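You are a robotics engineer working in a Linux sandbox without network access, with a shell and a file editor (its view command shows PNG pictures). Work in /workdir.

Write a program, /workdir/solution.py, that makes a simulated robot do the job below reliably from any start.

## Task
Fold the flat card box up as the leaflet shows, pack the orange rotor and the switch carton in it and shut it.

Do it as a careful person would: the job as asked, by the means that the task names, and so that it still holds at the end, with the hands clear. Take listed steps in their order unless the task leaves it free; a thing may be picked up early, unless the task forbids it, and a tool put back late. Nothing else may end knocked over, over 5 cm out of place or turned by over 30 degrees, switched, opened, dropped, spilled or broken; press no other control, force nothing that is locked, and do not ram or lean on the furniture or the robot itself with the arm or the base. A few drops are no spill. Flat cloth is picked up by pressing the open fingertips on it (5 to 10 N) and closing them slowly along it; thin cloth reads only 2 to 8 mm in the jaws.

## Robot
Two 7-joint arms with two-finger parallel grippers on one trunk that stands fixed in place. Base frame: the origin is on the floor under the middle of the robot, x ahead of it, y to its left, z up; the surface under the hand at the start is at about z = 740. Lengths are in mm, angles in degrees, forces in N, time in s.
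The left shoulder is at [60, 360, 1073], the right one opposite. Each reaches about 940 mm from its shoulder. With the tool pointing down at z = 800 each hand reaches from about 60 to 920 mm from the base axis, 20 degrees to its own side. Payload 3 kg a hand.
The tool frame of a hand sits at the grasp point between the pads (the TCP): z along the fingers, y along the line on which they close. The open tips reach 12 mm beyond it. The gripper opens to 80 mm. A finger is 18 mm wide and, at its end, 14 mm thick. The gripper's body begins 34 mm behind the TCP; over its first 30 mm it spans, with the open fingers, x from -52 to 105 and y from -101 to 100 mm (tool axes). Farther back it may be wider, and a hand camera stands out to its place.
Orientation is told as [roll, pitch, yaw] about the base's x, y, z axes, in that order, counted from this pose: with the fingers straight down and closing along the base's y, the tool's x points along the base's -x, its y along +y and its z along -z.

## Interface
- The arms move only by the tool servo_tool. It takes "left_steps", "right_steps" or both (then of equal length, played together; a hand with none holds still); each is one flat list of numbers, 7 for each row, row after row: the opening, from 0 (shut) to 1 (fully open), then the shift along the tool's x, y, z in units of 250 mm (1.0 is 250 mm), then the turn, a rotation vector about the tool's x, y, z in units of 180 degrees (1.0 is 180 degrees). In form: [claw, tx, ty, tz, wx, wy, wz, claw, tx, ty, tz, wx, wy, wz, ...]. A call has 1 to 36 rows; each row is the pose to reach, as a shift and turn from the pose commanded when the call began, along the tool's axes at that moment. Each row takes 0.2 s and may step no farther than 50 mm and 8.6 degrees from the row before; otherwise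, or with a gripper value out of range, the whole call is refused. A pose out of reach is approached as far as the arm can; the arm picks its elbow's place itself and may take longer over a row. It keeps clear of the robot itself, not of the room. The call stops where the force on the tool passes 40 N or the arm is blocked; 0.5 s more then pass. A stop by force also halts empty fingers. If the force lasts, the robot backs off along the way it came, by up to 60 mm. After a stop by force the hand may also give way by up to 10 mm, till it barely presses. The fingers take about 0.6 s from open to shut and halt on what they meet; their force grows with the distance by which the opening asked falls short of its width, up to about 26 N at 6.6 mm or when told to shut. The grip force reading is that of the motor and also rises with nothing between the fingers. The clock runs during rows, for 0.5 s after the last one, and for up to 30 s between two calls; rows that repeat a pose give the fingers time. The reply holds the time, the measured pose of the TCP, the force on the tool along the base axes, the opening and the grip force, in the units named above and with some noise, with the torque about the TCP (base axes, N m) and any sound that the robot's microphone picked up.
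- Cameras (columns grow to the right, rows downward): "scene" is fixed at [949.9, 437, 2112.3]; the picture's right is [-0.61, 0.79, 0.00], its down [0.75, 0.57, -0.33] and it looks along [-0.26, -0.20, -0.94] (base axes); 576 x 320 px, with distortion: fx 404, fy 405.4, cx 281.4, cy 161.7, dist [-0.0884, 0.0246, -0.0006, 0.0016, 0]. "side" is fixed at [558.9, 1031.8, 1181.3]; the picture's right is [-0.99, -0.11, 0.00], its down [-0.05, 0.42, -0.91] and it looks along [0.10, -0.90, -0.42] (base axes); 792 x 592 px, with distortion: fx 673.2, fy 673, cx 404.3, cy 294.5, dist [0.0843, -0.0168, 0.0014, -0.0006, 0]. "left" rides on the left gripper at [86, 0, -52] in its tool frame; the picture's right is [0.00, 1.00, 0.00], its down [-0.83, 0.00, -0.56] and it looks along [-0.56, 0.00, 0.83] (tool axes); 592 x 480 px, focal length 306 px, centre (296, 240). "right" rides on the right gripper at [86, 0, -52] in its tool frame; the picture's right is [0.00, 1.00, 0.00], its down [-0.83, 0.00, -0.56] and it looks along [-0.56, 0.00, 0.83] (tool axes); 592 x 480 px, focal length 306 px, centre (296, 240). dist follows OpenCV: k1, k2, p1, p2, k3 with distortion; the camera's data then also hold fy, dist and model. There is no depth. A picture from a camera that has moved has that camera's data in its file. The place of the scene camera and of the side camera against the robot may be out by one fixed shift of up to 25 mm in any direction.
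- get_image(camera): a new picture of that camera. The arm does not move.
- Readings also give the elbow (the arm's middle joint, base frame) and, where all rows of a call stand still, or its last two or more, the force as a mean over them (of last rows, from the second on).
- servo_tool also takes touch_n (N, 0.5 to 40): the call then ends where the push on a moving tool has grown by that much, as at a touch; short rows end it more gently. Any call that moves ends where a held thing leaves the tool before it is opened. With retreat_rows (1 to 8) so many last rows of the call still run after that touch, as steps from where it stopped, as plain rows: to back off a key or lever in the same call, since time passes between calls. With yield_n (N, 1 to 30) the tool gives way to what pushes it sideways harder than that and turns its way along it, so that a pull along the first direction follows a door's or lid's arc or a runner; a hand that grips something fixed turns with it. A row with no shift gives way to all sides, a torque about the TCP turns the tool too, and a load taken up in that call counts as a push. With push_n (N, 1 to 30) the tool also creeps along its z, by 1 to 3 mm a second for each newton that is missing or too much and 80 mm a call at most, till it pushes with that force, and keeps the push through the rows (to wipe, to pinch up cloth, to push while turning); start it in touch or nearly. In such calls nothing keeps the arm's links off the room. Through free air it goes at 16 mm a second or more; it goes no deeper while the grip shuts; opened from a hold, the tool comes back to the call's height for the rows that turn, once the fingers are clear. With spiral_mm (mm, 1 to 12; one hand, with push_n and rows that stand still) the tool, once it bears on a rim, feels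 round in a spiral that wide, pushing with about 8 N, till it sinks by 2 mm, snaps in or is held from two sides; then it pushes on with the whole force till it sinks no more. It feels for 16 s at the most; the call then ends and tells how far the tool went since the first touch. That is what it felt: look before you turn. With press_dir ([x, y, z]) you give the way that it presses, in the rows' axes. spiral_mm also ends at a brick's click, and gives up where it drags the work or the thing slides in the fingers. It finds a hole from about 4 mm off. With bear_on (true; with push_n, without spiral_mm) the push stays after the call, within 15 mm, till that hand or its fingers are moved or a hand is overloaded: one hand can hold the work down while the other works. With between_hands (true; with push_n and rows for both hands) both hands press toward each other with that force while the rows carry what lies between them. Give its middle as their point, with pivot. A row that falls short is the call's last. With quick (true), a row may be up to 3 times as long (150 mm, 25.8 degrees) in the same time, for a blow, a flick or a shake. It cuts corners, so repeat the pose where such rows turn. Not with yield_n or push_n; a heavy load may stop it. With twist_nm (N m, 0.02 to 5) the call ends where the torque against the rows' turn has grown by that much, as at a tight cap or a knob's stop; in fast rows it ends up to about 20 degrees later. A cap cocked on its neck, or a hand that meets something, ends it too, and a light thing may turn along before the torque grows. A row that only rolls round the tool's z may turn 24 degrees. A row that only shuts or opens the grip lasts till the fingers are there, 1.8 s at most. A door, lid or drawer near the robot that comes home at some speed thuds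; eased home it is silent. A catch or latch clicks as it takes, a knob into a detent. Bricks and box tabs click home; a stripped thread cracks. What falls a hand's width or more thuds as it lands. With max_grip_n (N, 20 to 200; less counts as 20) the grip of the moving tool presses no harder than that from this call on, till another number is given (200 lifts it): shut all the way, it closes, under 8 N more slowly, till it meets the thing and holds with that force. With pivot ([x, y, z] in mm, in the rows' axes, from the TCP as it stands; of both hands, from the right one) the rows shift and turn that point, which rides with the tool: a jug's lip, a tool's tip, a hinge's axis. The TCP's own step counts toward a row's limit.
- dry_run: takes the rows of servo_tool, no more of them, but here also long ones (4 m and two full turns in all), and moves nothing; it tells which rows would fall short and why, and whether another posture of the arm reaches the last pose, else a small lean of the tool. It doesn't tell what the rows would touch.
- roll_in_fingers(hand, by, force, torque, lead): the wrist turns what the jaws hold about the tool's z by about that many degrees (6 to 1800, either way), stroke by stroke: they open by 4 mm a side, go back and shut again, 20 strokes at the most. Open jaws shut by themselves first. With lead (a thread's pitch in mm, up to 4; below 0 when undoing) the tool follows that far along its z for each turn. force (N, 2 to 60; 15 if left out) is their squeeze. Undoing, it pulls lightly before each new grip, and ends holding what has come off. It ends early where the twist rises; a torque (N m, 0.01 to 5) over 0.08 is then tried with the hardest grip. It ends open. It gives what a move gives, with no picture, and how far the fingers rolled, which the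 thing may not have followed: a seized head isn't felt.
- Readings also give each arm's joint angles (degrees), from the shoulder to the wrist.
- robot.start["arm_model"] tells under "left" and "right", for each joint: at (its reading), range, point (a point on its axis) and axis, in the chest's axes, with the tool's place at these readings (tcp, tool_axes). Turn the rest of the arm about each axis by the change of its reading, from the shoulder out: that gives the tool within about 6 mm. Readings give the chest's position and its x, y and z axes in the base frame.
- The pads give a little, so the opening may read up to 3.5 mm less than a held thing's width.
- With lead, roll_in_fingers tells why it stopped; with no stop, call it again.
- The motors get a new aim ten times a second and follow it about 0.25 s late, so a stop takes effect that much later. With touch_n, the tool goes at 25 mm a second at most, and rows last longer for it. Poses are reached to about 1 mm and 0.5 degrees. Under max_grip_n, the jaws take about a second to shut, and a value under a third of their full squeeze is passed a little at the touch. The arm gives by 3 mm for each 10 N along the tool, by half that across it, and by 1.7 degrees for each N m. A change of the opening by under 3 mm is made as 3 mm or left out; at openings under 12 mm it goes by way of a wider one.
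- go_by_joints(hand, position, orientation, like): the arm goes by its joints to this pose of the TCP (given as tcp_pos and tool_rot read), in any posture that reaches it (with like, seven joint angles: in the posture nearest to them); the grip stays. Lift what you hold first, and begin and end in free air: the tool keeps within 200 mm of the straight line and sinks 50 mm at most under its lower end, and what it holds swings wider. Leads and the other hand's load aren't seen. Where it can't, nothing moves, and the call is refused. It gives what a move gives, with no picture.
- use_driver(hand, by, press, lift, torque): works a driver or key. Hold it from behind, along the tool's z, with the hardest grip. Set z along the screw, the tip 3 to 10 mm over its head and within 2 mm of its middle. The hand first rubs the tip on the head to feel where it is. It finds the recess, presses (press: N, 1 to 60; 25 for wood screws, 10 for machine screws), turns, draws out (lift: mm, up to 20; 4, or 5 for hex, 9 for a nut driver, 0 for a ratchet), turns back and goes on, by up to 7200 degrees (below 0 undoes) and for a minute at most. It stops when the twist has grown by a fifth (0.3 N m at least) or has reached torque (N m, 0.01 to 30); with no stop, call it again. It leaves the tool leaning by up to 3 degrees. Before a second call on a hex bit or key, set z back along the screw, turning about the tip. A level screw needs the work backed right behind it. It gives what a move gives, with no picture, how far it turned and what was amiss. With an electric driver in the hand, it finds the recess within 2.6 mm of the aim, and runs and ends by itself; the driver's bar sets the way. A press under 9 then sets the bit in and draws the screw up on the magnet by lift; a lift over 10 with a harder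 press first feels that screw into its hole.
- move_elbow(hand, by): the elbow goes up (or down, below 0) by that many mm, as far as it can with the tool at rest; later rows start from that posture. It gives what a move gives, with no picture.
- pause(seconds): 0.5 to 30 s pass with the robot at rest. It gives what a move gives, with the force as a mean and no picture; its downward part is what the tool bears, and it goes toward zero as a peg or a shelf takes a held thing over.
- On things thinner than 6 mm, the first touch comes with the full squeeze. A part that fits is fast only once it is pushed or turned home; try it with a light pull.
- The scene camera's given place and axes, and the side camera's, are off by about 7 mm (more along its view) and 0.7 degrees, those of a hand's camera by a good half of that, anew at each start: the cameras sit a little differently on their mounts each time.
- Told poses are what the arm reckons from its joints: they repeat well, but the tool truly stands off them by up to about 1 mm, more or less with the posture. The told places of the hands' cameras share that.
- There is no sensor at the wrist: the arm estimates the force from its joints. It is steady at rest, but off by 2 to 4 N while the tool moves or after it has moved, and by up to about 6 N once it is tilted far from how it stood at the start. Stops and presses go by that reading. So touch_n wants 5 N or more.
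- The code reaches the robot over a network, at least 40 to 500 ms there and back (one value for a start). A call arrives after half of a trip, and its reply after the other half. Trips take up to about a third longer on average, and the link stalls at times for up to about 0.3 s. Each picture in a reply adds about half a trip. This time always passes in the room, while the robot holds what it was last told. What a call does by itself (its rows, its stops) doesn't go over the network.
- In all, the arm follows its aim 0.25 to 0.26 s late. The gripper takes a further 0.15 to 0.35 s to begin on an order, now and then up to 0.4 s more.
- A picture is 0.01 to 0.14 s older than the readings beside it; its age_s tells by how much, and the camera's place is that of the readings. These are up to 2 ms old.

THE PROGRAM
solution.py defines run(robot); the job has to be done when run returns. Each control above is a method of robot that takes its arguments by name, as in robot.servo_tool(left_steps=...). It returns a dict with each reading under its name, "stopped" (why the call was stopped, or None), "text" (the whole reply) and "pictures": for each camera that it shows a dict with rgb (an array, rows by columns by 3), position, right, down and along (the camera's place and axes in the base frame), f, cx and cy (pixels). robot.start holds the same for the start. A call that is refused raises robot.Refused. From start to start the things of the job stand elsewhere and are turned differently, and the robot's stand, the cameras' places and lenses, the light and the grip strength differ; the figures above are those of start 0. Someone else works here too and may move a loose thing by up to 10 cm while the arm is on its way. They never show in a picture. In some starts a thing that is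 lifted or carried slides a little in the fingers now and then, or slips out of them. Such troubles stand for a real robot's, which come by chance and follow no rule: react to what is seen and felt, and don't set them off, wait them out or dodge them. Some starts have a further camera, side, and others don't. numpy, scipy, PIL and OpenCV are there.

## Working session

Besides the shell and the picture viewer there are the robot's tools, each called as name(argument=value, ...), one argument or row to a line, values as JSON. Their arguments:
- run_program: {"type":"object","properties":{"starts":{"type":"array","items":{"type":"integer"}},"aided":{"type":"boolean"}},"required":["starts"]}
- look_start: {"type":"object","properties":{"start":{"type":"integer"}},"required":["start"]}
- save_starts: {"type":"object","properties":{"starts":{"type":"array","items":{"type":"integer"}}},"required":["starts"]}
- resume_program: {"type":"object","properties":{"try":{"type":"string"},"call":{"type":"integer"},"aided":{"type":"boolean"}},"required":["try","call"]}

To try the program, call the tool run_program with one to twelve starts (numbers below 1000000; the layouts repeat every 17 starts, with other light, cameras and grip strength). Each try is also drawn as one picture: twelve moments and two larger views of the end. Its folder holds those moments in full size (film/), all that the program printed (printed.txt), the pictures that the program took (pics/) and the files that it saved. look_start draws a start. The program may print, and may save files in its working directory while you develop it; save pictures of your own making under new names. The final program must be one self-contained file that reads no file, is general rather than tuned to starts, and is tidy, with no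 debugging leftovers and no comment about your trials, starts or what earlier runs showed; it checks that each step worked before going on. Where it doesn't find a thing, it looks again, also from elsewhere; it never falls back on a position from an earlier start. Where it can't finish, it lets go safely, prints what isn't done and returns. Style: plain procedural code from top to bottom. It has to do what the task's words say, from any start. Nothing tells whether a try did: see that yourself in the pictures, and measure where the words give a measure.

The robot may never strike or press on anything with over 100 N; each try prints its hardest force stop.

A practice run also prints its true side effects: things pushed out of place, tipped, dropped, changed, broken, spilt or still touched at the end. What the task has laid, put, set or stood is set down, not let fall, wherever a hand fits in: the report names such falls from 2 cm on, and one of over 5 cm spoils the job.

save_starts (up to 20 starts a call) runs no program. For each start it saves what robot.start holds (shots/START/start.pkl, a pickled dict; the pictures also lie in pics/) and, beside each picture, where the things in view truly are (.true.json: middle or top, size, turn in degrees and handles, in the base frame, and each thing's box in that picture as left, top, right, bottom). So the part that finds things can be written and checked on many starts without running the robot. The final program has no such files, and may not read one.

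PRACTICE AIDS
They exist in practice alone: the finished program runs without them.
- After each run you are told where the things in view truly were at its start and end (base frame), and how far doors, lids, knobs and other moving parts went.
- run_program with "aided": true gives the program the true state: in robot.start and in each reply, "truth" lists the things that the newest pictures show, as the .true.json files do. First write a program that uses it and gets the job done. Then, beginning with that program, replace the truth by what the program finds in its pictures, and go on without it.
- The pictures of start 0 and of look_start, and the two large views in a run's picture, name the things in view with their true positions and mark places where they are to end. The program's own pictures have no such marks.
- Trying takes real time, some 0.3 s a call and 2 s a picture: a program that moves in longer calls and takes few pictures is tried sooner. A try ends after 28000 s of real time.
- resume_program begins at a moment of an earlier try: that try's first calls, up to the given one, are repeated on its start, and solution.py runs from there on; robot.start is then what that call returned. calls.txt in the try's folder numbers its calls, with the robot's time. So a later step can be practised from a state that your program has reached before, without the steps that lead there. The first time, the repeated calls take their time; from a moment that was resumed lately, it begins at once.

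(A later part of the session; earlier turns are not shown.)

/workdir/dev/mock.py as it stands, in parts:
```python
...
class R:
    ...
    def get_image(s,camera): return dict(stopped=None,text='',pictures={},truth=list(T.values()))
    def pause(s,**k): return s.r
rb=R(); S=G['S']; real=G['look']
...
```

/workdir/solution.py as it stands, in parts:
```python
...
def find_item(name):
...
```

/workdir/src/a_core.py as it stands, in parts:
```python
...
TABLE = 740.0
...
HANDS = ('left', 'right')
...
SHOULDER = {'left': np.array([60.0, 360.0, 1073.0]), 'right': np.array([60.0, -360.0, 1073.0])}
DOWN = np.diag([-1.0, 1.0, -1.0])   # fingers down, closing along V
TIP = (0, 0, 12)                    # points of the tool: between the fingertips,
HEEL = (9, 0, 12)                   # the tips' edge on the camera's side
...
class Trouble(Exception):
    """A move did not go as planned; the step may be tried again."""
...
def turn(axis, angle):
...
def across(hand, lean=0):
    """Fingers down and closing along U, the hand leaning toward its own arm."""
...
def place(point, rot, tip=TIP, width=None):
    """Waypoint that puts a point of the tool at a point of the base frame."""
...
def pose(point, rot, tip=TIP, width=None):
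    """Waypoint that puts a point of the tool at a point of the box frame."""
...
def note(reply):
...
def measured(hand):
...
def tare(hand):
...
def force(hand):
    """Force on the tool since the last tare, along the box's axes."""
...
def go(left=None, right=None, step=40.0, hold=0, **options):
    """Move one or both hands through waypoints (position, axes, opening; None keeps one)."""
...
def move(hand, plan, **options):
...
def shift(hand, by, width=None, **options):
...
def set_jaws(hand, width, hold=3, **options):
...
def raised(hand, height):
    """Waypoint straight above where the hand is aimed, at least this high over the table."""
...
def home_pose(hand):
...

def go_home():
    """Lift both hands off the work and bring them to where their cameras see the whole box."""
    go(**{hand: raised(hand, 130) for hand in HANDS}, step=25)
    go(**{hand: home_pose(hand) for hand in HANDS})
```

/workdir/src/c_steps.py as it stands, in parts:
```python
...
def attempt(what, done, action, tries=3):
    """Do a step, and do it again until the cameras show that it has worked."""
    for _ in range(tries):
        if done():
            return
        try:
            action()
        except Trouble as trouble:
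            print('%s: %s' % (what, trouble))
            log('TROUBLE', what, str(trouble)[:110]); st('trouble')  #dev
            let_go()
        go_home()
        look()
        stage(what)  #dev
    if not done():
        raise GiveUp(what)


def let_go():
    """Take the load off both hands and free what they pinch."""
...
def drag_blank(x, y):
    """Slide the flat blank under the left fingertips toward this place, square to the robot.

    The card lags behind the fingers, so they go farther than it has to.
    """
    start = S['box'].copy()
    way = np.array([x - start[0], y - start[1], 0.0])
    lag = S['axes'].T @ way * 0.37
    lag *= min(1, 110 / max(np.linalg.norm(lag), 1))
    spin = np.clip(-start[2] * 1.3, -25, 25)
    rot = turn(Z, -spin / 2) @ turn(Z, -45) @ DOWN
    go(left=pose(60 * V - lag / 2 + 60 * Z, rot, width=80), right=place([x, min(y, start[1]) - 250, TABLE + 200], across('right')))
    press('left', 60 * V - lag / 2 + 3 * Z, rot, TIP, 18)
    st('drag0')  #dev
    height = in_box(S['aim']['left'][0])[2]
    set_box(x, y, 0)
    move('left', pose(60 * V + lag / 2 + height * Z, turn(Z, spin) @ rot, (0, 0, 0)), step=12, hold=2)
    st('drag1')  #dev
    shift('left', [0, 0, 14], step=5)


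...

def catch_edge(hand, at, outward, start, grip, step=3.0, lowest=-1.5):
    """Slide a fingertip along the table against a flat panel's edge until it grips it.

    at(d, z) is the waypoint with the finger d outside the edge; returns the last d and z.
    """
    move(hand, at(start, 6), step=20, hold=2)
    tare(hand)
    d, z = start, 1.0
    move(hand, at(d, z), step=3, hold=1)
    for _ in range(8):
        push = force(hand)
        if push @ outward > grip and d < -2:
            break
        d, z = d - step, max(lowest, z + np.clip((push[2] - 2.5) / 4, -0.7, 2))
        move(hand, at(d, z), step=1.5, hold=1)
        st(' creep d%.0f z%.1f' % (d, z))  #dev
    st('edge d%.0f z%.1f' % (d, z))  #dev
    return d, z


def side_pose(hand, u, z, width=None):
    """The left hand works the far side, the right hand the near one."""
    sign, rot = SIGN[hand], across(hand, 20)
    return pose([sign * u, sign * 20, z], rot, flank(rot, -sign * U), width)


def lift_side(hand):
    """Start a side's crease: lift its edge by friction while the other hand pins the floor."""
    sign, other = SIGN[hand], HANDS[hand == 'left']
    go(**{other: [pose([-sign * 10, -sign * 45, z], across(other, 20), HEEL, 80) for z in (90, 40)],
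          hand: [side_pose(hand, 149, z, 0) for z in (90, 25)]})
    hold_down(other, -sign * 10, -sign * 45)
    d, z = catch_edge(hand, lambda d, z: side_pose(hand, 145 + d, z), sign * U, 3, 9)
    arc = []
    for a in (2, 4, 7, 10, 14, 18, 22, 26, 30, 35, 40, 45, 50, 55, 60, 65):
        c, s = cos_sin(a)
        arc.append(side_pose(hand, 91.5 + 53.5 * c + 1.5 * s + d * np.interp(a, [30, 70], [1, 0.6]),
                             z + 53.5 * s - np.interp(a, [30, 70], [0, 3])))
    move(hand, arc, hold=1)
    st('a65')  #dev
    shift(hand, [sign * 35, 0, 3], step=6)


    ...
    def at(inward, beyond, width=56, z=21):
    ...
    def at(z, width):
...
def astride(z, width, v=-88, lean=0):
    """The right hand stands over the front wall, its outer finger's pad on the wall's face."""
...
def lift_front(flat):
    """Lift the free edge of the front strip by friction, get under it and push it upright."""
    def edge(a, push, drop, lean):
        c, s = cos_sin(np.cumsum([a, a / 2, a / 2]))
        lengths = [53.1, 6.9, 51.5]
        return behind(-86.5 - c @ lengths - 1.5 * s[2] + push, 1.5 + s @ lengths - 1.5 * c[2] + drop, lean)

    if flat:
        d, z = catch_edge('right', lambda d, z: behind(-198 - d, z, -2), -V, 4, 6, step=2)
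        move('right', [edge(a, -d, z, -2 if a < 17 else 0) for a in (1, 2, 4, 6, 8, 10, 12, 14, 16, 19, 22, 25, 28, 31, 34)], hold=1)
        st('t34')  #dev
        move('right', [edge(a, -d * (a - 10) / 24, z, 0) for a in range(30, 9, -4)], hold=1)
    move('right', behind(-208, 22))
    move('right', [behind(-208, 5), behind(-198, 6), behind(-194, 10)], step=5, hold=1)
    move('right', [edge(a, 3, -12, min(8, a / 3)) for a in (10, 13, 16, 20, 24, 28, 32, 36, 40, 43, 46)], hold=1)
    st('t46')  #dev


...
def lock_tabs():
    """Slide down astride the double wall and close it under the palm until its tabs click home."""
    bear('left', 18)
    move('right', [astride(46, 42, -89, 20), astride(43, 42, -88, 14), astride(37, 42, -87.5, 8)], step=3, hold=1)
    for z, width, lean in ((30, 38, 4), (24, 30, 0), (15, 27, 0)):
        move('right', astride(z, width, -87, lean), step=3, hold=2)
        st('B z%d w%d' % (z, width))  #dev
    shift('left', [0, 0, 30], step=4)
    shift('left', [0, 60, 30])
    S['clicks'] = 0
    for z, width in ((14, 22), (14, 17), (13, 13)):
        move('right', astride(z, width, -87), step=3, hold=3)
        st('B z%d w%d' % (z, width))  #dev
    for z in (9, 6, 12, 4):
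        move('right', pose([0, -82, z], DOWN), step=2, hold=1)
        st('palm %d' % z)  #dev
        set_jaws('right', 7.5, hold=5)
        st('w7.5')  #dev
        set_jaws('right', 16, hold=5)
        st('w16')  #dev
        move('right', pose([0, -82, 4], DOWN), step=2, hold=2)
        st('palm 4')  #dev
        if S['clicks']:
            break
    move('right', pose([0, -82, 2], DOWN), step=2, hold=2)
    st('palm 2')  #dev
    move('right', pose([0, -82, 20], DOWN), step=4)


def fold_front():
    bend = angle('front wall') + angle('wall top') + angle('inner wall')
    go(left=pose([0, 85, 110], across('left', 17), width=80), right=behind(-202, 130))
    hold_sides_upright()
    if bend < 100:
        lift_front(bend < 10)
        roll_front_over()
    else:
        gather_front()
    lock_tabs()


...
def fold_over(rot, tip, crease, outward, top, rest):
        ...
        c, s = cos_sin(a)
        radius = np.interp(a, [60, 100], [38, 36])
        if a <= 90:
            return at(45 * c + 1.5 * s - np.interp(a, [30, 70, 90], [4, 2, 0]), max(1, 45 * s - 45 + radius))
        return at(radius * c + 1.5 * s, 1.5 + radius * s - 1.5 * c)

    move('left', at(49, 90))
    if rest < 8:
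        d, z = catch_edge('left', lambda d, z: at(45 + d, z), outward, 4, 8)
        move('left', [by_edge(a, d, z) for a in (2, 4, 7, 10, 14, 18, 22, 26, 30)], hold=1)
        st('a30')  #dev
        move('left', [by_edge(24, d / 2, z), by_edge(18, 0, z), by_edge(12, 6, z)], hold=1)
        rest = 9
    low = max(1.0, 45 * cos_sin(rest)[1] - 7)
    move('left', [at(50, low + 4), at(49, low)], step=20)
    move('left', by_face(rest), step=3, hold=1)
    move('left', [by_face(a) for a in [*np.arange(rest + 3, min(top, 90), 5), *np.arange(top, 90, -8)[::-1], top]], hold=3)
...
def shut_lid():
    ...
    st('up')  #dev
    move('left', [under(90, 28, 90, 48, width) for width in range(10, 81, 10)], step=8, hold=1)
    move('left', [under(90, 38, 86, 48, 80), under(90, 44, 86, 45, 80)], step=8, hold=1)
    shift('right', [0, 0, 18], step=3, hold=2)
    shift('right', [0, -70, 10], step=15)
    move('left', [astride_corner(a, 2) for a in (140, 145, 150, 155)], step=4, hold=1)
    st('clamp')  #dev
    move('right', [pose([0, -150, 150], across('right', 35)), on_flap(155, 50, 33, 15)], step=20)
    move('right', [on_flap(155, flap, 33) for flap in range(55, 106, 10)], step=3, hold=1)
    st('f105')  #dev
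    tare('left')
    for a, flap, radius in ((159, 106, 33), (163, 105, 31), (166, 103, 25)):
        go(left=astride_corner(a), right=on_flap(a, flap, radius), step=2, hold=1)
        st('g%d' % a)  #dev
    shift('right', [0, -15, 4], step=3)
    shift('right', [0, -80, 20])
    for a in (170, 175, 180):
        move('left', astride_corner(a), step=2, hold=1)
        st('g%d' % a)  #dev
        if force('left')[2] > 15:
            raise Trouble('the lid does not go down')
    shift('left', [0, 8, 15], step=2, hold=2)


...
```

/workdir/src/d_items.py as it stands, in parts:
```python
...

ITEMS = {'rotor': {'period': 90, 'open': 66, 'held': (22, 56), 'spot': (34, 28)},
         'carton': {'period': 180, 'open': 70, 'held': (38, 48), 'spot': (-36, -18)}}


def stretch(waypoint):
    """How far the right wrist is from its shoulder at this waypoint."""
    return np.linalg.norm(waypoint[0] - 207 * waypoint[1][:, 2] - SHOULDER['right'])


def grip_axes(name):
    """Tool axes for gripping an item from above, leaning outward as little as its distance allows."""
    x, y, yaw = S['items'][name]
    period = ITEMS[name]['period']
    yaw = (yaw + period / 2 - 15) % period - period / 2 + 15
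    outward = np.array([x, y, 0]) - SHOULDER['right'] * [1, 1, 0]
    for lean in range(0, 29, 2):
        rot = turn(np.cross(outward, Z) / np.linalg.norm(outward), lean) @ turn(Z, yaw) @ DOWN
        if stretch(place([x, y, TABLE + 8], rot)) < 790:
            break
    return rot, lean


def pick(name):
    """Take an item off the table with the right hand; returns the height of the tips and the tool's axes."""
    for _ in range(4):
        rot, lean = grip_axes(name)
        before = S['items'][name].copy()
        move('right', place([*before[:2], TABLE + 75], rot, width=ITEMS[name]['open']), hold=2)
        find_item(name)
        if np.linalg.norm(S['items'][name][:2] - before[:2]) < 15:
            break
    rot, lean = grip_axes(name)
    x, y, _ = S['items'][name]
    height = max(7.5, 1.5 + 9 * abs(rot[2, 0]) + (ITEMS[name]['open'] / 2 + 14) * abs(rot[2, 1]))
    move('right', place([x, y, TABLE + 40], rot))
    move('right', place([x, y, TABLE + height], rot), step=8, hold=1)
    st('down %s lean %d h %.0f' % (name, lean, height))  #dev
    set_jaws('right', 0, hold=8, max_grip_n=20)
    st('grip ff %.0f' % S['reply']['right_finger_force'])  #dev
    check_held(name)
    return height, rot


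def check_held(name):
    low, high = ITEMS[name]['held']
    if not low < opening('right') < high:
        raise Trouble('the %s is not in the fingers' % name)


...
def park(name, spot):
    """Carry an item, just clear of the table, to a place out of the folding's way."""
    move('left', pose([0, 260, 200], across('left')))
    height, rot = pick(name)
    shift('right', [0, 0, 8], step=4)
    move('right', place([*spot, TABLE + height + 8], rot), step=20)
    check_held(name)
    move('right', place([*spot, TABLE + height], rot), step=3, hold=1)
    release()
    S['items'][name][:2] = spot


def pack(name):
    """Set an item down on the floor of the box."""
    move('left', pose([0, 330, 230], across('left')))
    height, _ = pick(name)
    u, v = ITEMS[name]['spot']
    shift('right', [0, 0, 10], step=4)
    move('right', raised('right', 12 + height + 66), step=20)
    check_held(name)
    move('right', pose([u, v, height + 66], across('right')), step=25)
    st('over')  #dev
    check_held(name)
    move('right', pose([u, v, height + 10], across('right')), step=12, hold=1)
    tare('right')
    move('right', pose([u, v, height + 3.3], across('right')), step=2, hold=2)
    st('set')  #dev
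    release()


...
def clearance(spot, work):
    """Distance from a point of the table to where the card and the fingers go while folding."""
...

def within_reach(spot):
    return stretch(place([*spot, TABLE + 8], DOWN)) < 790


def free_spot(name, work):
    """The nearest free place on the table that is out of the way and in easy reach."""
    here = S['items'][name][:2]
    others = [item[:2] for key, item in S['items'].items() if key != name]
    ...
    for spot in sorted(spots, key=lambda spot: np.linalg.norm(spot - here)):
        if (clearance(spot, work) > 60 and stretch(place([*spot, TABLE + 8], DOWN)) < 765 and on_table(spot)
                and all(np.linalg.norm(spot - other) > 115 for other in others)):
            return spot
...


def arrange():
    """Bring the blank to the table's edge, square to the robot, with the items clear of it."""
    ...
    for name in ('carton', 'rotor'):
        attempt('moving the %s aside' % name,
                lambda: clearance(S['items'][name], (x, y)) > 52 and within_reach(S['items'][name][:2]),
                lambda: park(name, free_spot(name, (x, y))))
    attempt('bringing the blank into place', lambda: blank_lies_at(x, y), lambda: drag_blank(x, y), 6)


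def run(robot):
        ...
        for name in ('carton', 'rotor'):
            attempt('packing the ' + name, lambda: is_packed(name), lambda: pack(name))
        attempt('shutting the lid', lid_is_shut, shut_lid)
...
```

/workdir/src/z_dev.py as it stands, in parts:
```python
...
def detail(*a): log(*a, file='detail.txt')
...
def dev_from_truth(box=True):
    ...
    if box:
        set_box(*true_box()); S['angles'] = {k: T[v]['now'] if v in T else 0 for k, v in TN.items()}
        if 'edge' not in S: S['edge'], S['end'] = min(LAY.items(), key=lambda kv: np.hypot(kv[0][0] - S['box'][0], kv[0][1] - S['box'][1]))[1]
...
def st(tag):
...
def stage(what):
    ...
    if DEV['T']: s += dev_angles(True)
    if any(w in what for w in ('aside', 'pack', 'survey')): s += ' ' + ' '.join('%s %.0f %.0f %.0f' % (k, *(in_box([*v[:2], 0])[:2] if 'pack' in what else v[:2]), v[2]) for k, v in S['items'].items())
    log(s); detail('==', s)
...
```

```bash
cd /workdir && python3 - <<'E'
s=open('src/c_steps.py').read()
a=s.index('def catch_edge'); b=s.index('def side_pose')
s=s[:a]+'''def catch_edge(hand, at, outward, grip, step=3.0):
    """Slide a fingertip along the table against a flat panel's edge until it grips it.

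    at(d, z) is the waypoint with the finger d outside the edge; returns the last d and z.
    """
    move(hand, at(8, 7), step=20, hold=1)
    move(hand, at(8, -2.5), step=3, hold=1)
    table = -2.5 + measured(hand)[0][2] - S['aim'][hand][0][2]
    d, z = 5.0, float(np.clip(table - 0.8, -1.5, 1))
    move(hand, at(d, z), step=1.5, hold=1)
    tare(hand)
    st(' table %.1f' % table)  #dev
    for d in np.arange(2 - step, -13, -step):
        move(hand, at(d, z), step=1.5, hold=1)
        st(' creep d%.0f z%.1f' % (d, z))  #dev
        if force(hand) @ outward > grip and d < -2:
            break
    return d, z


'''+s[b:]
s=s.replace("sign * U, 3, 9)","sign * U, 8)").replace("-V, 4, 6, step=2)","-V, 5, step=2)").replace("outward, 4, 8)","outward, 7)")
s=s.replace("way * 0.37","way * 0.25").replace("rot, TIP, 18)","rot, TIP, 11)")
a=s.index("    for z, width in ((14, 22), (14, 17), (13, 13)):"); b=s.index('def fold_front')
s=s[:a]+'''    for z, width in ((14, 22), (14, 17), (13, 13), (8, 13)):
        move('right', astride(z, width, -87), step=3, hold=3)
        st('B z%d w%d' % (z, width))  #dev
    for z in (5, 12, 8):
        if S['clicks'] >= 2:
            break
        move('right', pose([0, -81, z], DOWN), step=2, hold=1)
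        set_jaws('right', 7.5, hold=5)
        st('w7.5')  #dev
        set_jaws('right', 16, hold=5)
        move('right', pose([0, -81, 5], DOWN), step=2, hold=2)
        st('palm 5')  #dev
    move('right', pose([0, -81, 0], DOWN, width=16), step=2, hold=3)
    st('palm 0')  #dev
    move('right', pose([0, -81, 20], DOWN), step=4)


'''+s[b:]
s=s.replace("for flap in range(55, 106, 10)]","for flap in range(55, 116, 10)]").replace("((159, 106, 33), (163, 105, 31), (166, 103, 25))","((159, 116, 33), (163, 115, 31), (166, 113, 25), (168, 109, 20))")
s=s.replace("for a in (170, 175, 180):","for a in (172, 176, 180):")
s=s.replace("""            let_go()
        go_home()""","""            let_go()
        go_home()""")
open('src/c_steps.py','w').write(s)

s=open('src/d_items.py').read()
a=s.index('def stretch'); b=s.index('def check_held')
s=s[:a]+'''def stretch(waypoint):
    """How far the right wrist's centre is from its shoulder at this waypoint; 715 mm is the arm's limit."""
    fingers = waypoint[1][:, 2]
    arm = waypoint[0] - 207 * fingers - SHOULDER['right']
    return np.hypot(arm @ fingers, np.linalg.norm(np.cross(arm, fingers)) - 88)


def leaning(point, yaw, most):
    """Tool axes at this yaw, leaning outward as little as it takes to reach a point; None if it takes more than most."""
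    outward = (np.asarray(point) - SHOULDER['right']) * [1, 1, 0]
    for lean in range(0, most + 1, 2):
        rot = turn(np.cross(outward, Z) / np.linalg.norm(outward), lean) @ turn(Z, yaw) @ DOWN
        if stretch(place(point, rot)) < 706:
            return rot
    return None


def grip_axes(name):
    x, y, yaw = S['items'][name]
    period = ITEMS[name]['period']
    return leaning([x, y, TABLE + 5], (yaw + period / 2 - 15) % period - period / 2 + 15, 6)


def hover_over(name, axes, width):
    """Bring the right hand over an item and find it again from there."""
    for _ in range(4):
        before, rot = S['items'][name][:2].copy(), axes(name)
        if rot is None:
            raise Trouble('the %s lies too far away' % name)
        move('right', place([*before, TABLE + 75], rot, width=width), hold=2)
        find_item(name)
        if np.linalg.norm(S['items'][name][:2] - before) < 15 and axes(name) is not None:
            return axes(name)
    raise Trouble('the %s does not lie still' % name)


def draw_nearer(name):
    """Draw an item that is too far away to be gripped toward the robot, under the fingertips."""
    def axes(name):
        x, y, _ = S['items'][name] - SHOULDER['right']
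        return leaning([*S['items'][name][:2], TABLE + 19], np.degrees(np.arctan2(y, x)), 38)

    rot = hover_over(name, axes, 0)
    top = np.array([*S['items'][name][:2], TABLE + 19])
    way = (SHOULDER['right'] - top) * [1, 1, 0]
    way /= np.linalg.norm(way)
    move('right', place(top + 8 * Z, rot, HEEL), step=15, hold=1)
    tare('right')
    move('right', place(top - 2.5 * Z, rot, HEEL), step=2, hold=1)
    st('on top')  #dev
    move('right', place(top - 2.5 * Z + 55 * way, rot, HEEL), step=6, hold=1)
    st('drawn')  #dev
    shift('right', [0, 0, 20], step=6)


def pick(name):
    """Take an item off the table with the right hand; returns the height of the tips and the tool's axes."""
    rot = hover_over(name, grip_axes, ITEMS[name]['open'])
    x, y, _ = S['items'][name]
    height = 4.5 + 25 * abs(rot[2, 1])
    move('right', place([x, y, TABLE + 35], rot))
    move('right', place([x, y, TABLE + height], rot), step=8, hold=1)
    st('down %s h %.0f' % (name, height))  #dev
    set_jaws('right', 0, hold=8, max_grip_n=20)
    st('grip ff %.0f' % S['reply']['right_finger_force'])  #dev
    check_held(name)
    return height, rot


'''+s[b:]
s=s.replace("""    move('right', raised('right', 12 + height + 66), step=20)""","""    move('right', raised('right', 12 + height + 63), step=20)""").replace("height + 66]","height + 63]")
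s=s.replace("""    move('right', pose([u, v, height + 10], across('right')), step=12, hold=1)
    tare('right')
    move('right', pose([u, v, height + 3.3], across('right')), step=2, hold=2)""","""    move('right', pose([u, v, 20], across('right')), step=12)
    move('right', pose([u, v, max(9.5, height + 3)], across('right')), step=2, hold=2)""")
a=s.index('def within_reach'); b=s.index('def free_spot')
s=s[:a]+s[b:]
s=s.replace("stretch(place([*spot, TABLE + 8], DOWN)) < 765","stretch(place([*spot, TABLE + 5], DOWN)) < 685")
s=s.replace("""        attempt('moving the %s aside' % name,
                lambda: clearance(S['items'][name], (x, y)) > 52 and within_reach(S['items'][name][:2]),
""","""        bring_into_reach(name)
        attempt('moving the %s aside' % name, lambda: clearance(S['items'][name], (x, y)) > 52,
""")
s=s.replace("""def arrange():""","""def bring_into_reach(name):
    attempt('drawing the %s nearer' % name, lambda: grip_axes(name) is not None, lambda: draw_nearer(name), 5)


def arrange():""")
s=s.replace("""            attempt('packing the '""","""            bring_into_reach(name)
            attempt('packing the '""")
s=s.replace("""    S['items'][name][:2] = spot
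""","""    S['items'][name][:2] = spot
""")
open('src/d_items.py','w').write(s)

s=open('src/a_core.py').read()
s=s.replace("""    go(**{hand: home_pose(hand) for hand in HANDS})
""","""    go(**{hand: home_pose(hand) for hand in HANDS})
    st('home')  #dev
    if elbow_out() < 25:
        position, rot, width = S['aim']['left']
        angles = Rotation.from_matrix(rot @ DOWN.T).as_euler('xyz', degrees=True)
        try:
            note(S['robot'].go_by_joints(hand='left', position=position.tolist(), orientation=angles.tolist(), like=ELBOW_OUT))
        except S['robot'].Refused as e:
            detail('refused', e)  #dev
            return
        S['aim']['left'] = (*measured('left'), width)
        st('elbow')  #dev
""")
s=s.replace("""def go_home():""",'''def elbow_out():
    """How far the left elbow stands outside the upright plane through its shoulder and its hand."""
    reach = np.cross(Z, measured('left')[0] - SHOULDER['left'])
    return (np.array(S['reply']['left_elbow']) - SHOULDER['left']) @ reach / np.linalg.norm(reach)


def go_home():''')
s=s.replace("""
S = {} ""","""ELBOW_OUT = [-50, 22, 60, 138, -25, 45, -62]    # a posture of the left arm that leaves room for the right

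S = {} """)
open('src/a_core.py','w').write(s)
s=open('dev/mock.py').read()
s=s.replace("    def pause(","    def go_by_joints(s,**k): return s.r\n    def pause(")
open('dev/mock.py','w').write(s)
s=open('src/z_dev.py').read()
s=s.replace("('aside', 'pack', 'survey')","('aside', 'pack', 'nearer')")
open('src/z_dev.py','w').write(s)
E
./mk truth; python3 dev/mock.py 3;  ./mk truth 058_start11 226 2>&1 | tail -1; sed -i "s#runs/%s_\*#runs/%s*#" mk; ./mk truth 058_start11 226; tail -2 solution.py | cut -c1-200
```

```text
Not done: the rotor lies too far away, and what follows it.
GIVEUP the rotor lies too far away
{}
IndexError: list index out of range
RESUME=226
STATE={'box': array([450.9, 154.7,   0. ]), 'angles': {'near side': 88.9, 'far side': 88.9, 'near front ear': 89.6, 'far front ear': 89.6, 'near back ear': 89.4, 'far back ear': 89.2, 'front wall': 89
```

resume_program(
  try="058_start11",
  call=226,
  aided=true,
)

```text
start 11: the program ran to its end; ended at 712 s after 162 calls; force stops 4, the hardest at 63 N; side effects: none; picture: runs/059_start11/film.png
truly, at the start (base frame, mm): flat card box middle [568.0, 65.0, 741.0], turned -2.0 degrees; orange rotor middle [636.0, -211.0, 749.0], turned -89.0 degrees; flat card box inside top [568.0, 67.0, 743.0], turned -2.0 degrees; switch carton middle [497.0, -232.0, 749.0], turned -21.0 degrees; flat card box left back ear middle [454.0, 182.0, 741.0], turned to 0.0 degrees (shut 90.0, open 0.0); flat card box back wall middle [572.0, 178.0, 741.0], turned to -0.0 degrees (shut 90.0, open 0.0); flat card box left lid wing middle [469.0, 294.0, 741.0], turned to 0.0 degrees (shut 90.0, open 0.0); flat card box left side middle [449.0, 70.0, 741.0], turned to 0.0 degrees (shut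 90.0, open 0.0); flat card box lid middle [576.0, 286.0, 741.0], turned to 0.0 degrees (shut 90.0, open 0.0); flat card box inner wall middle [561.0, -108.0, 741.0], turned to -0.0 degrees (shut 90.0, open 0.0); flat card box wall top middle [562.0, -78.0, 741.0], turned to -0.0 degrees (shut 90.0, open 0.0); flat card box right back ear middle [690.0, 173.0, 741.0], turned to 0.0 degrees (shut 90.0, open 0.0); flat card box left front ear middle [445.0, -43.0, 741.0], turned to -0.0 degrees (shut 90.0, open 0.0); flat card box right lid wing middle [684.0, 285.0, 741.0], turned to 0.0 degrees (shut 90.0, open 0.0); flat card box front wall middle [563.0, -48.0, 741.0], turned to -0.0 degrees (shut 90.0, open 0.0); flat card box lid flap middle [581.0, 389.0, 741.0], turned to 0.0 degrees (shut 90.0, open 0.0)
truly, at the end (base frame, mm): flat card box middle [440.0, 175.0, 741.0], turned 4.0 degrees; orange rotor middle [487.0, 184.0, 754.0], turned -53.0 degrees; flat card box inside top [440.0, 177.0, 743.0], turned 4.0 degrees; switch carton middle [405.0, 154.0, 752.0], turned 94.0 degrees; flat card box wall top middle [446.0, 92.0, 795.0], turned to 85.6 degrees (shut 90.0, open 0.0); flat card box lid flap middle [445.0, 100.0, 774.0], turned to 87.9 degrees (shut 90.0, open 0.0); flat card box front wall middle [446.0, 89.0, 768.0], turned to 89.5 degrees (shut 90.0, open 0.0); flat card box inner wall middle [446.0, 96.0, 769.0], turned to 93.6 degrees (shut 90.0, open 0.0); flat card box left front ear middle [384.0, 88.0, 768.0], turned to 89.6 degrees (shut 90.0, open 0.0); flat card box right front ear middle [508.0, 97.0, 768.0], turned to 89.6 degrees (shut 90.0, open 0.0); flat card box lid middle [439.0, 182.0, 795.0], turned to 91.8 degrees (shut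 90.0, open 0.0); flat card box back wall middle [433.0, 263.0, 768.0], turned to 87.7 degrees (shut 90.0, open 0.0); flat card box right back ear middle [496.0, 263.0, 768.0], turned to 89.7 degrees (shut 90.0, open 0.0); flat card box left back ear middle [371.0, 254.0, 768.0], turned to 89.7 degrees (shut 90.0, open 0.0); flat card box left lid wing middle [353.0, 172.0, 775.0], turned to 90.0 degrees (shut 90.0, open 0.0); flat card box right lid wing middle [527.0, 185.0, 775.0], turned to 89.3 degrees (shut 90.0, open 0.0)
truly, parts that move: flat card box left back ear turns from 90 (shut) to 0 (open) degrees: 0 at the start, -1.1 to 168.7 on the way, 89.7 at the end; flat card box back wall turns from 90 (shut) to 0 (open) degrees: -0 at the start, -0.1 to 90.5 on the way, 87.7 at the end; flat card box left lid wing turns from 90 (shut) to 0 (open) degrees: 0 at the start, -0.1 to 168.6 on the way, 90 at the end; flat card box left side turns from 90 (shut) to 0 (open) degrees: 0 at the start, -0.3 to 135.2 on the way, 89.2 at the end; flat card box lid turns from 90 (shut) to 0 (open) degrees: 0 at the start, -0.9 to 91.8 on the way, 91.8 at the end; flat card box inner wall turns from 90 (shut) to 0 (open) degrees: -0 at the start, -0 to 108.9 on the way, 93.6 at the end; flat card box wall top turns from 90 (shut) to 0 (open) degrees: -0 at the start, -0.2 to 92.9 on the way, 85.6 at the end; flat card box right back ear turns from 90 (shut) to 0 (open) degrees: 0 at the start, -1.6 to 167.8 on the way, 89.7 at the end
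lifting the near side: stopped in row 2 (right hand): the force on the tool passed its limit at 63 N (the readings are from after the stop); the commanded pose is now the measured one
folding the flap: stopped in row 5 (left hand): the force on the tool passed its limit at 40 N (the readings are from after the stop); the commanded pose is now the measured one
packing the rotor: stopped in row 1 (right hand): the force on the tool passed its limit at 40 N (the readings are from after the stop); the commanded pose is now the measured one
The box is folded, packed and shut.
```

```bash
cd /workdir; dev/L; dev/D 059_start11 226 900 | grep -v creep | head -60
```

```text
# 059_start11
TROUBLE lifting the near side stopped in row 2 (right hand): the force on the tool passed its limit at 63 N (the readings are from after the
liftinearside #240 t=431 box 451 156 0.5 sw-6/7 Ns=89 Fs=89 NF=90 FF=90 NB=89 FB=89 fw=90 wt=85 iw=95 Nw=90 Fw=90
TROUBLE folding the flap stopped in row 5 (left hand): the force on the tool passed its limit at 40 N (the readings are from after the 
foldiflap #258 t=461 box 452 155 0.5 sw-6/7 
foldiflap #292 t=521 box 452 155 0.4 sw-6/7 flap=57
raisibackwall #309 t=554 box 452 155 0.0 sw-6/8 bw=25 flap=50
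packicarto #327 t=588 box 452 155 0.0 sw-6/9 rotor 184 -366 -44 carton -36 -17 90
TROUBLE packing the rotor stopped in row 1 (right hand): the force on the tool passed its limit at 40 N (the readings are from after the
packirotor #339 t=609 box 452 155 0.0 sw-6/8 rotor 185 -366 -46 carton -36 -17 90
packirotor #357 t=644 box 440 178 4.0 sw-5/8 bw=24 rotor 46 6 -8 carton -36 -19 93
shuttlid #388 t=711 box 440 175 4.0 sw-7/11 wt=86 iw=94 bw=88 lid=92 flap=88 Fw=89
hold #233 L 12 37 9.6 F 0 -1 23 w80 R -161 -12 28.8 F 0 -1 0 sw-52/11 gap2 fore-thin | 0 0 y0 Ns=89 Fs=89 NF=90 FF=90 NB=89 FB=89 fw=90 wt=8
 >> stopped in row 2 (right hand): the force on the tool passed its limit at 63 N 
trouble #234 L 12 37 9.6 F 1 -1 0 w80 R -164 -12 15.3 F 1 -2 2 w10 sw-52/10 gap1 fore-thin | 0 1 y0 
home #237 sw-57/7 | 0 1 y1 
elbow #238 sw-6/7 | 0 1 y1 
== liftinearside #240 box 451 156 0.5 sw-6/7 Ns=89 Fs=89 NF=90 FF=90 NB=89 FB=89 fw=90 wt=85 iw=95 Nw=90 Fw=90
hold #248 L -1 340 131.3 F -1 2 0 R -2 173 5.4 F -6 -9 20 w50 sw-0/22 | 0 1 y0 
 >> stopped in row 5 (left hand): the force on the tool passed its limit at 40 N 
trouble #252 L 1 368 0.4 F 1 1 1 R -2 173 5.8 F -1 -1 1 w50 sw0/22 | 1 1 y1 
home #255 sw-2/7 | 1 -1 y0 
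elbow #256 sw-6/7 | 1 -1 y0 
== foldiflap #258 box 452 155 0.5 sw-6/7 
hold #265 L 0 340 129.6 F 1 0 0 R 0 172 5.6 F -5 -8 17 w50 sw-0/22 | 0 0 y0 
 table 0.3 #270 L 1 365 0.1 F 1 2 2 R 0 172 5.7 F -4 -7 17 w50 sw-0/22 | 0 1 y0 
a30 #273 L 1 354 22.7 F 2 13 3 R 0 172 5.6 F -5 -9 17 w50 sw-0/22 | 0 0 y0 flap=31
top #277 L 0 330 34.2 F 1 5 -1 R 0 172 5.6 F -5 -9 17 w50 sw-0/22 | 0 0 y0 flap=74
top #284 L 0 302 34.7 F 1 4 0 R 0 172 5.4 F -3 -5 16 w50 sw3/22 | 1 1 y0 flap=109
home #289 sw-6/7 | 0 0 y0 flap=57
elbow #290 sw-6/7 | 0 0 y0 
== foldiflap #292 box 452 155 0.4 sw-6/7 flap=57
anchor #297 R 0 -77 62.6 F -2 -4 18 sw-2/47 | 0 0 y0 
pinch #300 L 0 310 24.3 F -1 1 1 w3 R 0 -77 62.6 F -2 -4 18 sw5/47 | 0 0 y0 flap=69
lifted #301 L 0 108 235.8 F -4 3 -1 w3 R 0 -77 62.6 F -1 -4 18 sw-11/47 | 1 1 y0 t1 lid=11 flap=34
free #304 R 0 -77 62.6 F 0 -3 16 sw-1/47 | 1 1 y0 lid=0 flap=50
home #306 sw-3/7 | 0 0 y0 bw=25
elbow #307 sw-6/8 | 0 0 y0 
== raisibackwall #309 box 452 155 0.0 sw-6/8 bw=25 flap=50
down carton h 4 #314 R 45 -387 2.9 F 0 -1 0 w70 sw-3/1 | 0 0 y0 
grip ff 20 #315 R 45 -387 3.0 F 0 -1 0 w44 sw-3/1 | 0 0 y0 
over #318 R -36 -18 65.9 F 1 0 -1 w44 sw-3/15 | 0 0 y0 
set #320 R -36 -17 8.3 F 0 -2 1 w44 sw-3/16 | 0 0 y0 
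released #321 R -36 -17 8.3 F 0 -2 0 w51 sw-3/16 | 0 0 y0 
home #324 sw-6/9 | 0 0 y0 
elbow #325 sw-6/9 | 0 0 y0 
== packicarto #327 box 452 155 0.0 sw-6/9 rotor 184 -366 -44 carton -36 -17 90
down rotor h 4 #332 R 185 -366 10.7 F -3 -1 15 w66 sw-4/7 | 0 0 y0 
 >> stopped in row 1 (right hand): the force on the tool passed its limit at 40 N 
trouble #333 R 186 -365 11.4 F 0 -1 2 w29 sw-4/7 | 0 0 y0 
home #336 sw-6/8 | 0 0 y0 
elbow #337 sw-6/8 | 0 0 y0 
== packirotor #339 box 452 155 0.0 sw-6/8 rotor 185 -366 -46 carton -36 -17 90
down rotor h 4 #344 R 187 -366 7.6 F -1 -2 8 w65 sw-3/6 | 0 0 y0 
grip ff 21 #345 R 186 -363 10.3 F -5 2 11 w28 sw-3/7 | 0 0 y0 
over #348 R 33 28 66.4 F -1 0 -2 w28 sw-3/17 | -12 23 y4 bw=24
set #350 R 34 28 13.4 F -2 -5 8 w27 sw-3/17 | -12 23 y4 
released #351 R 34 28 13.6 F 2 -1 0 w35 sw-3/17 | -12 23 y4 
home #354 sw-5/8 | -12 23 y4 
elbow #355 sw-5/8 | -12 23 y4 
== packirotor #357 box 440 178 4.0 sw-5/8 bw=24 rotor 46 6 -8 carton -36 -19 93
anchor #362 R -1 -77 62.4 F -2 -3 17 sw-2/46 | 0 0 y4 
under #364 L -1 290 61.7 F 0 -1 0 R -1 -77 62.4 F -3 -2 18 sw3/46 | 0 0 y4 flap=61
up #366 L -1 54 125.8 F 1 0 1 R -1 -77 62.4 F -3 -3 17 sw1/46 | 0 0 y4 bw=90 lid=27 flap=57
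clamp #371 L 0 57 64.2 F 1 0 2 w80 R -1 -148 82.7 F -1 -1 0 sw5/46 | -1 -9 y4 wt=86 iw=94 lid=61
f105 #373 L 0 57 64.6 F 0 3 1 w80 R 0 -71 89.9 F 0 -6 2 sw5/30 | 0 1 y4 bw=88 lid=68 flap=108
g159 #374 L 0 54 63.1 F 1 3 3 w80 R 0 -72 78.5 F -2 -5 0 sw5/31 | 0 1 y4 bw=90 lid=69 flap=113
g163 #375 L 1 52 61.7 F 2 1 3 w80 R 0 -75 69.0 F -1 -4 0 sw5/31 | 0 1 y4 lid=72
g166 #376 L 0 51 60.0 F 3 3 3 w80 R 1 -77 67.2 F -1 -4 0 sw5/31 | 0 1 y4 lid=76 flap=110
g168 #377 L 1 51 59.0 F 1 4 2 w80 R 0 -80 66.7 F -1 -4 -1 sw5/32 | 0 1 y4 lid=77 flap=105
g172 #380 L 0 49 55.7 F 0 1 0 w80 R 0 -175 90.2 F 0 -2 0 sw5/33 | 0 -3 y4 bw=88 lid=84 flap=93
g176 #381 L 0 49 53.2 F -1 1 1 w80 R 0 -175 90.2 F 0 -2 0 sw4/33 | 0 -3 y4 lid=88 flap=90
```

```bash
cd /workdir && python3 - <<'E'
s=open('src/c_steps.py').read()
a=s.index("    move(hand, at(8, 7), step=20, hold=1)"); b=s.index("    move(hand, at(d, z), step=1.5, hold=1)\n    tare")
s=s[:a]+'''    move(hand, at(8, 12), step=20)
    move(hand, at(8, 4), step=4, hold=1)
    sag = S['aim'][hand][0][2] - measured(hand)[0][2]
    move(hand, at(8, sag - 2), step=0.8, hold=1)
    table = sag - 2 + measured(hand)[0][2] - S['aim'][hand][0][2]
    d, z = 5.0, float(np.clip(table, -0.7, 1.5)) + sag - 0.8
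'''+s[b:]
s=s.replace("st(' table %.1f' % table)","st(' table %.1f sag %.1f' % (table, sag))")
open('src/c_steps.py','w').write(s)
s=open('src/d_items.py').read()
s=s.replace("'open': 66, ","'open': 62, 'height': 11.5, ").replace("'open': 70, ","'open': 70, 'height': 5.0, ")
s=s.replace("    height = 4.5 + 25 * abs(rot[2, 1])","    height = ITEMS[name]['height'] + 15 * abs(rot[2, 1])")
s=s.replace("height + 63","height + 65").replace("pose([u, v, 20], across('right')), step=12)","pose([u, v, 24], across('right')), step=12)")
open('src/d_items.py','w').write(s)
s=open('src/a_core.py').read()
s=s.replace("elbow_out() < 25","elbow_out() < -50").replace("    st('home')  #dev\n","    st('home out %.0f' % elbow_out())  #dev\n")
open('src/a_core.py','w').write(s)
s=open('src/z_dev.py').read()
s=s.replace("if v in T else 0 for","if v in T else S.get('angles', {}).get(k, 0) for")
open('src/z_dev.py','w').write(s)
E
./mk truth; python3 dev/mock.py 0
```

```text
The box is folded, packed and shut.
shuttlid #373 t=742 box 560 130 0.0 sw-1/2
{}
```

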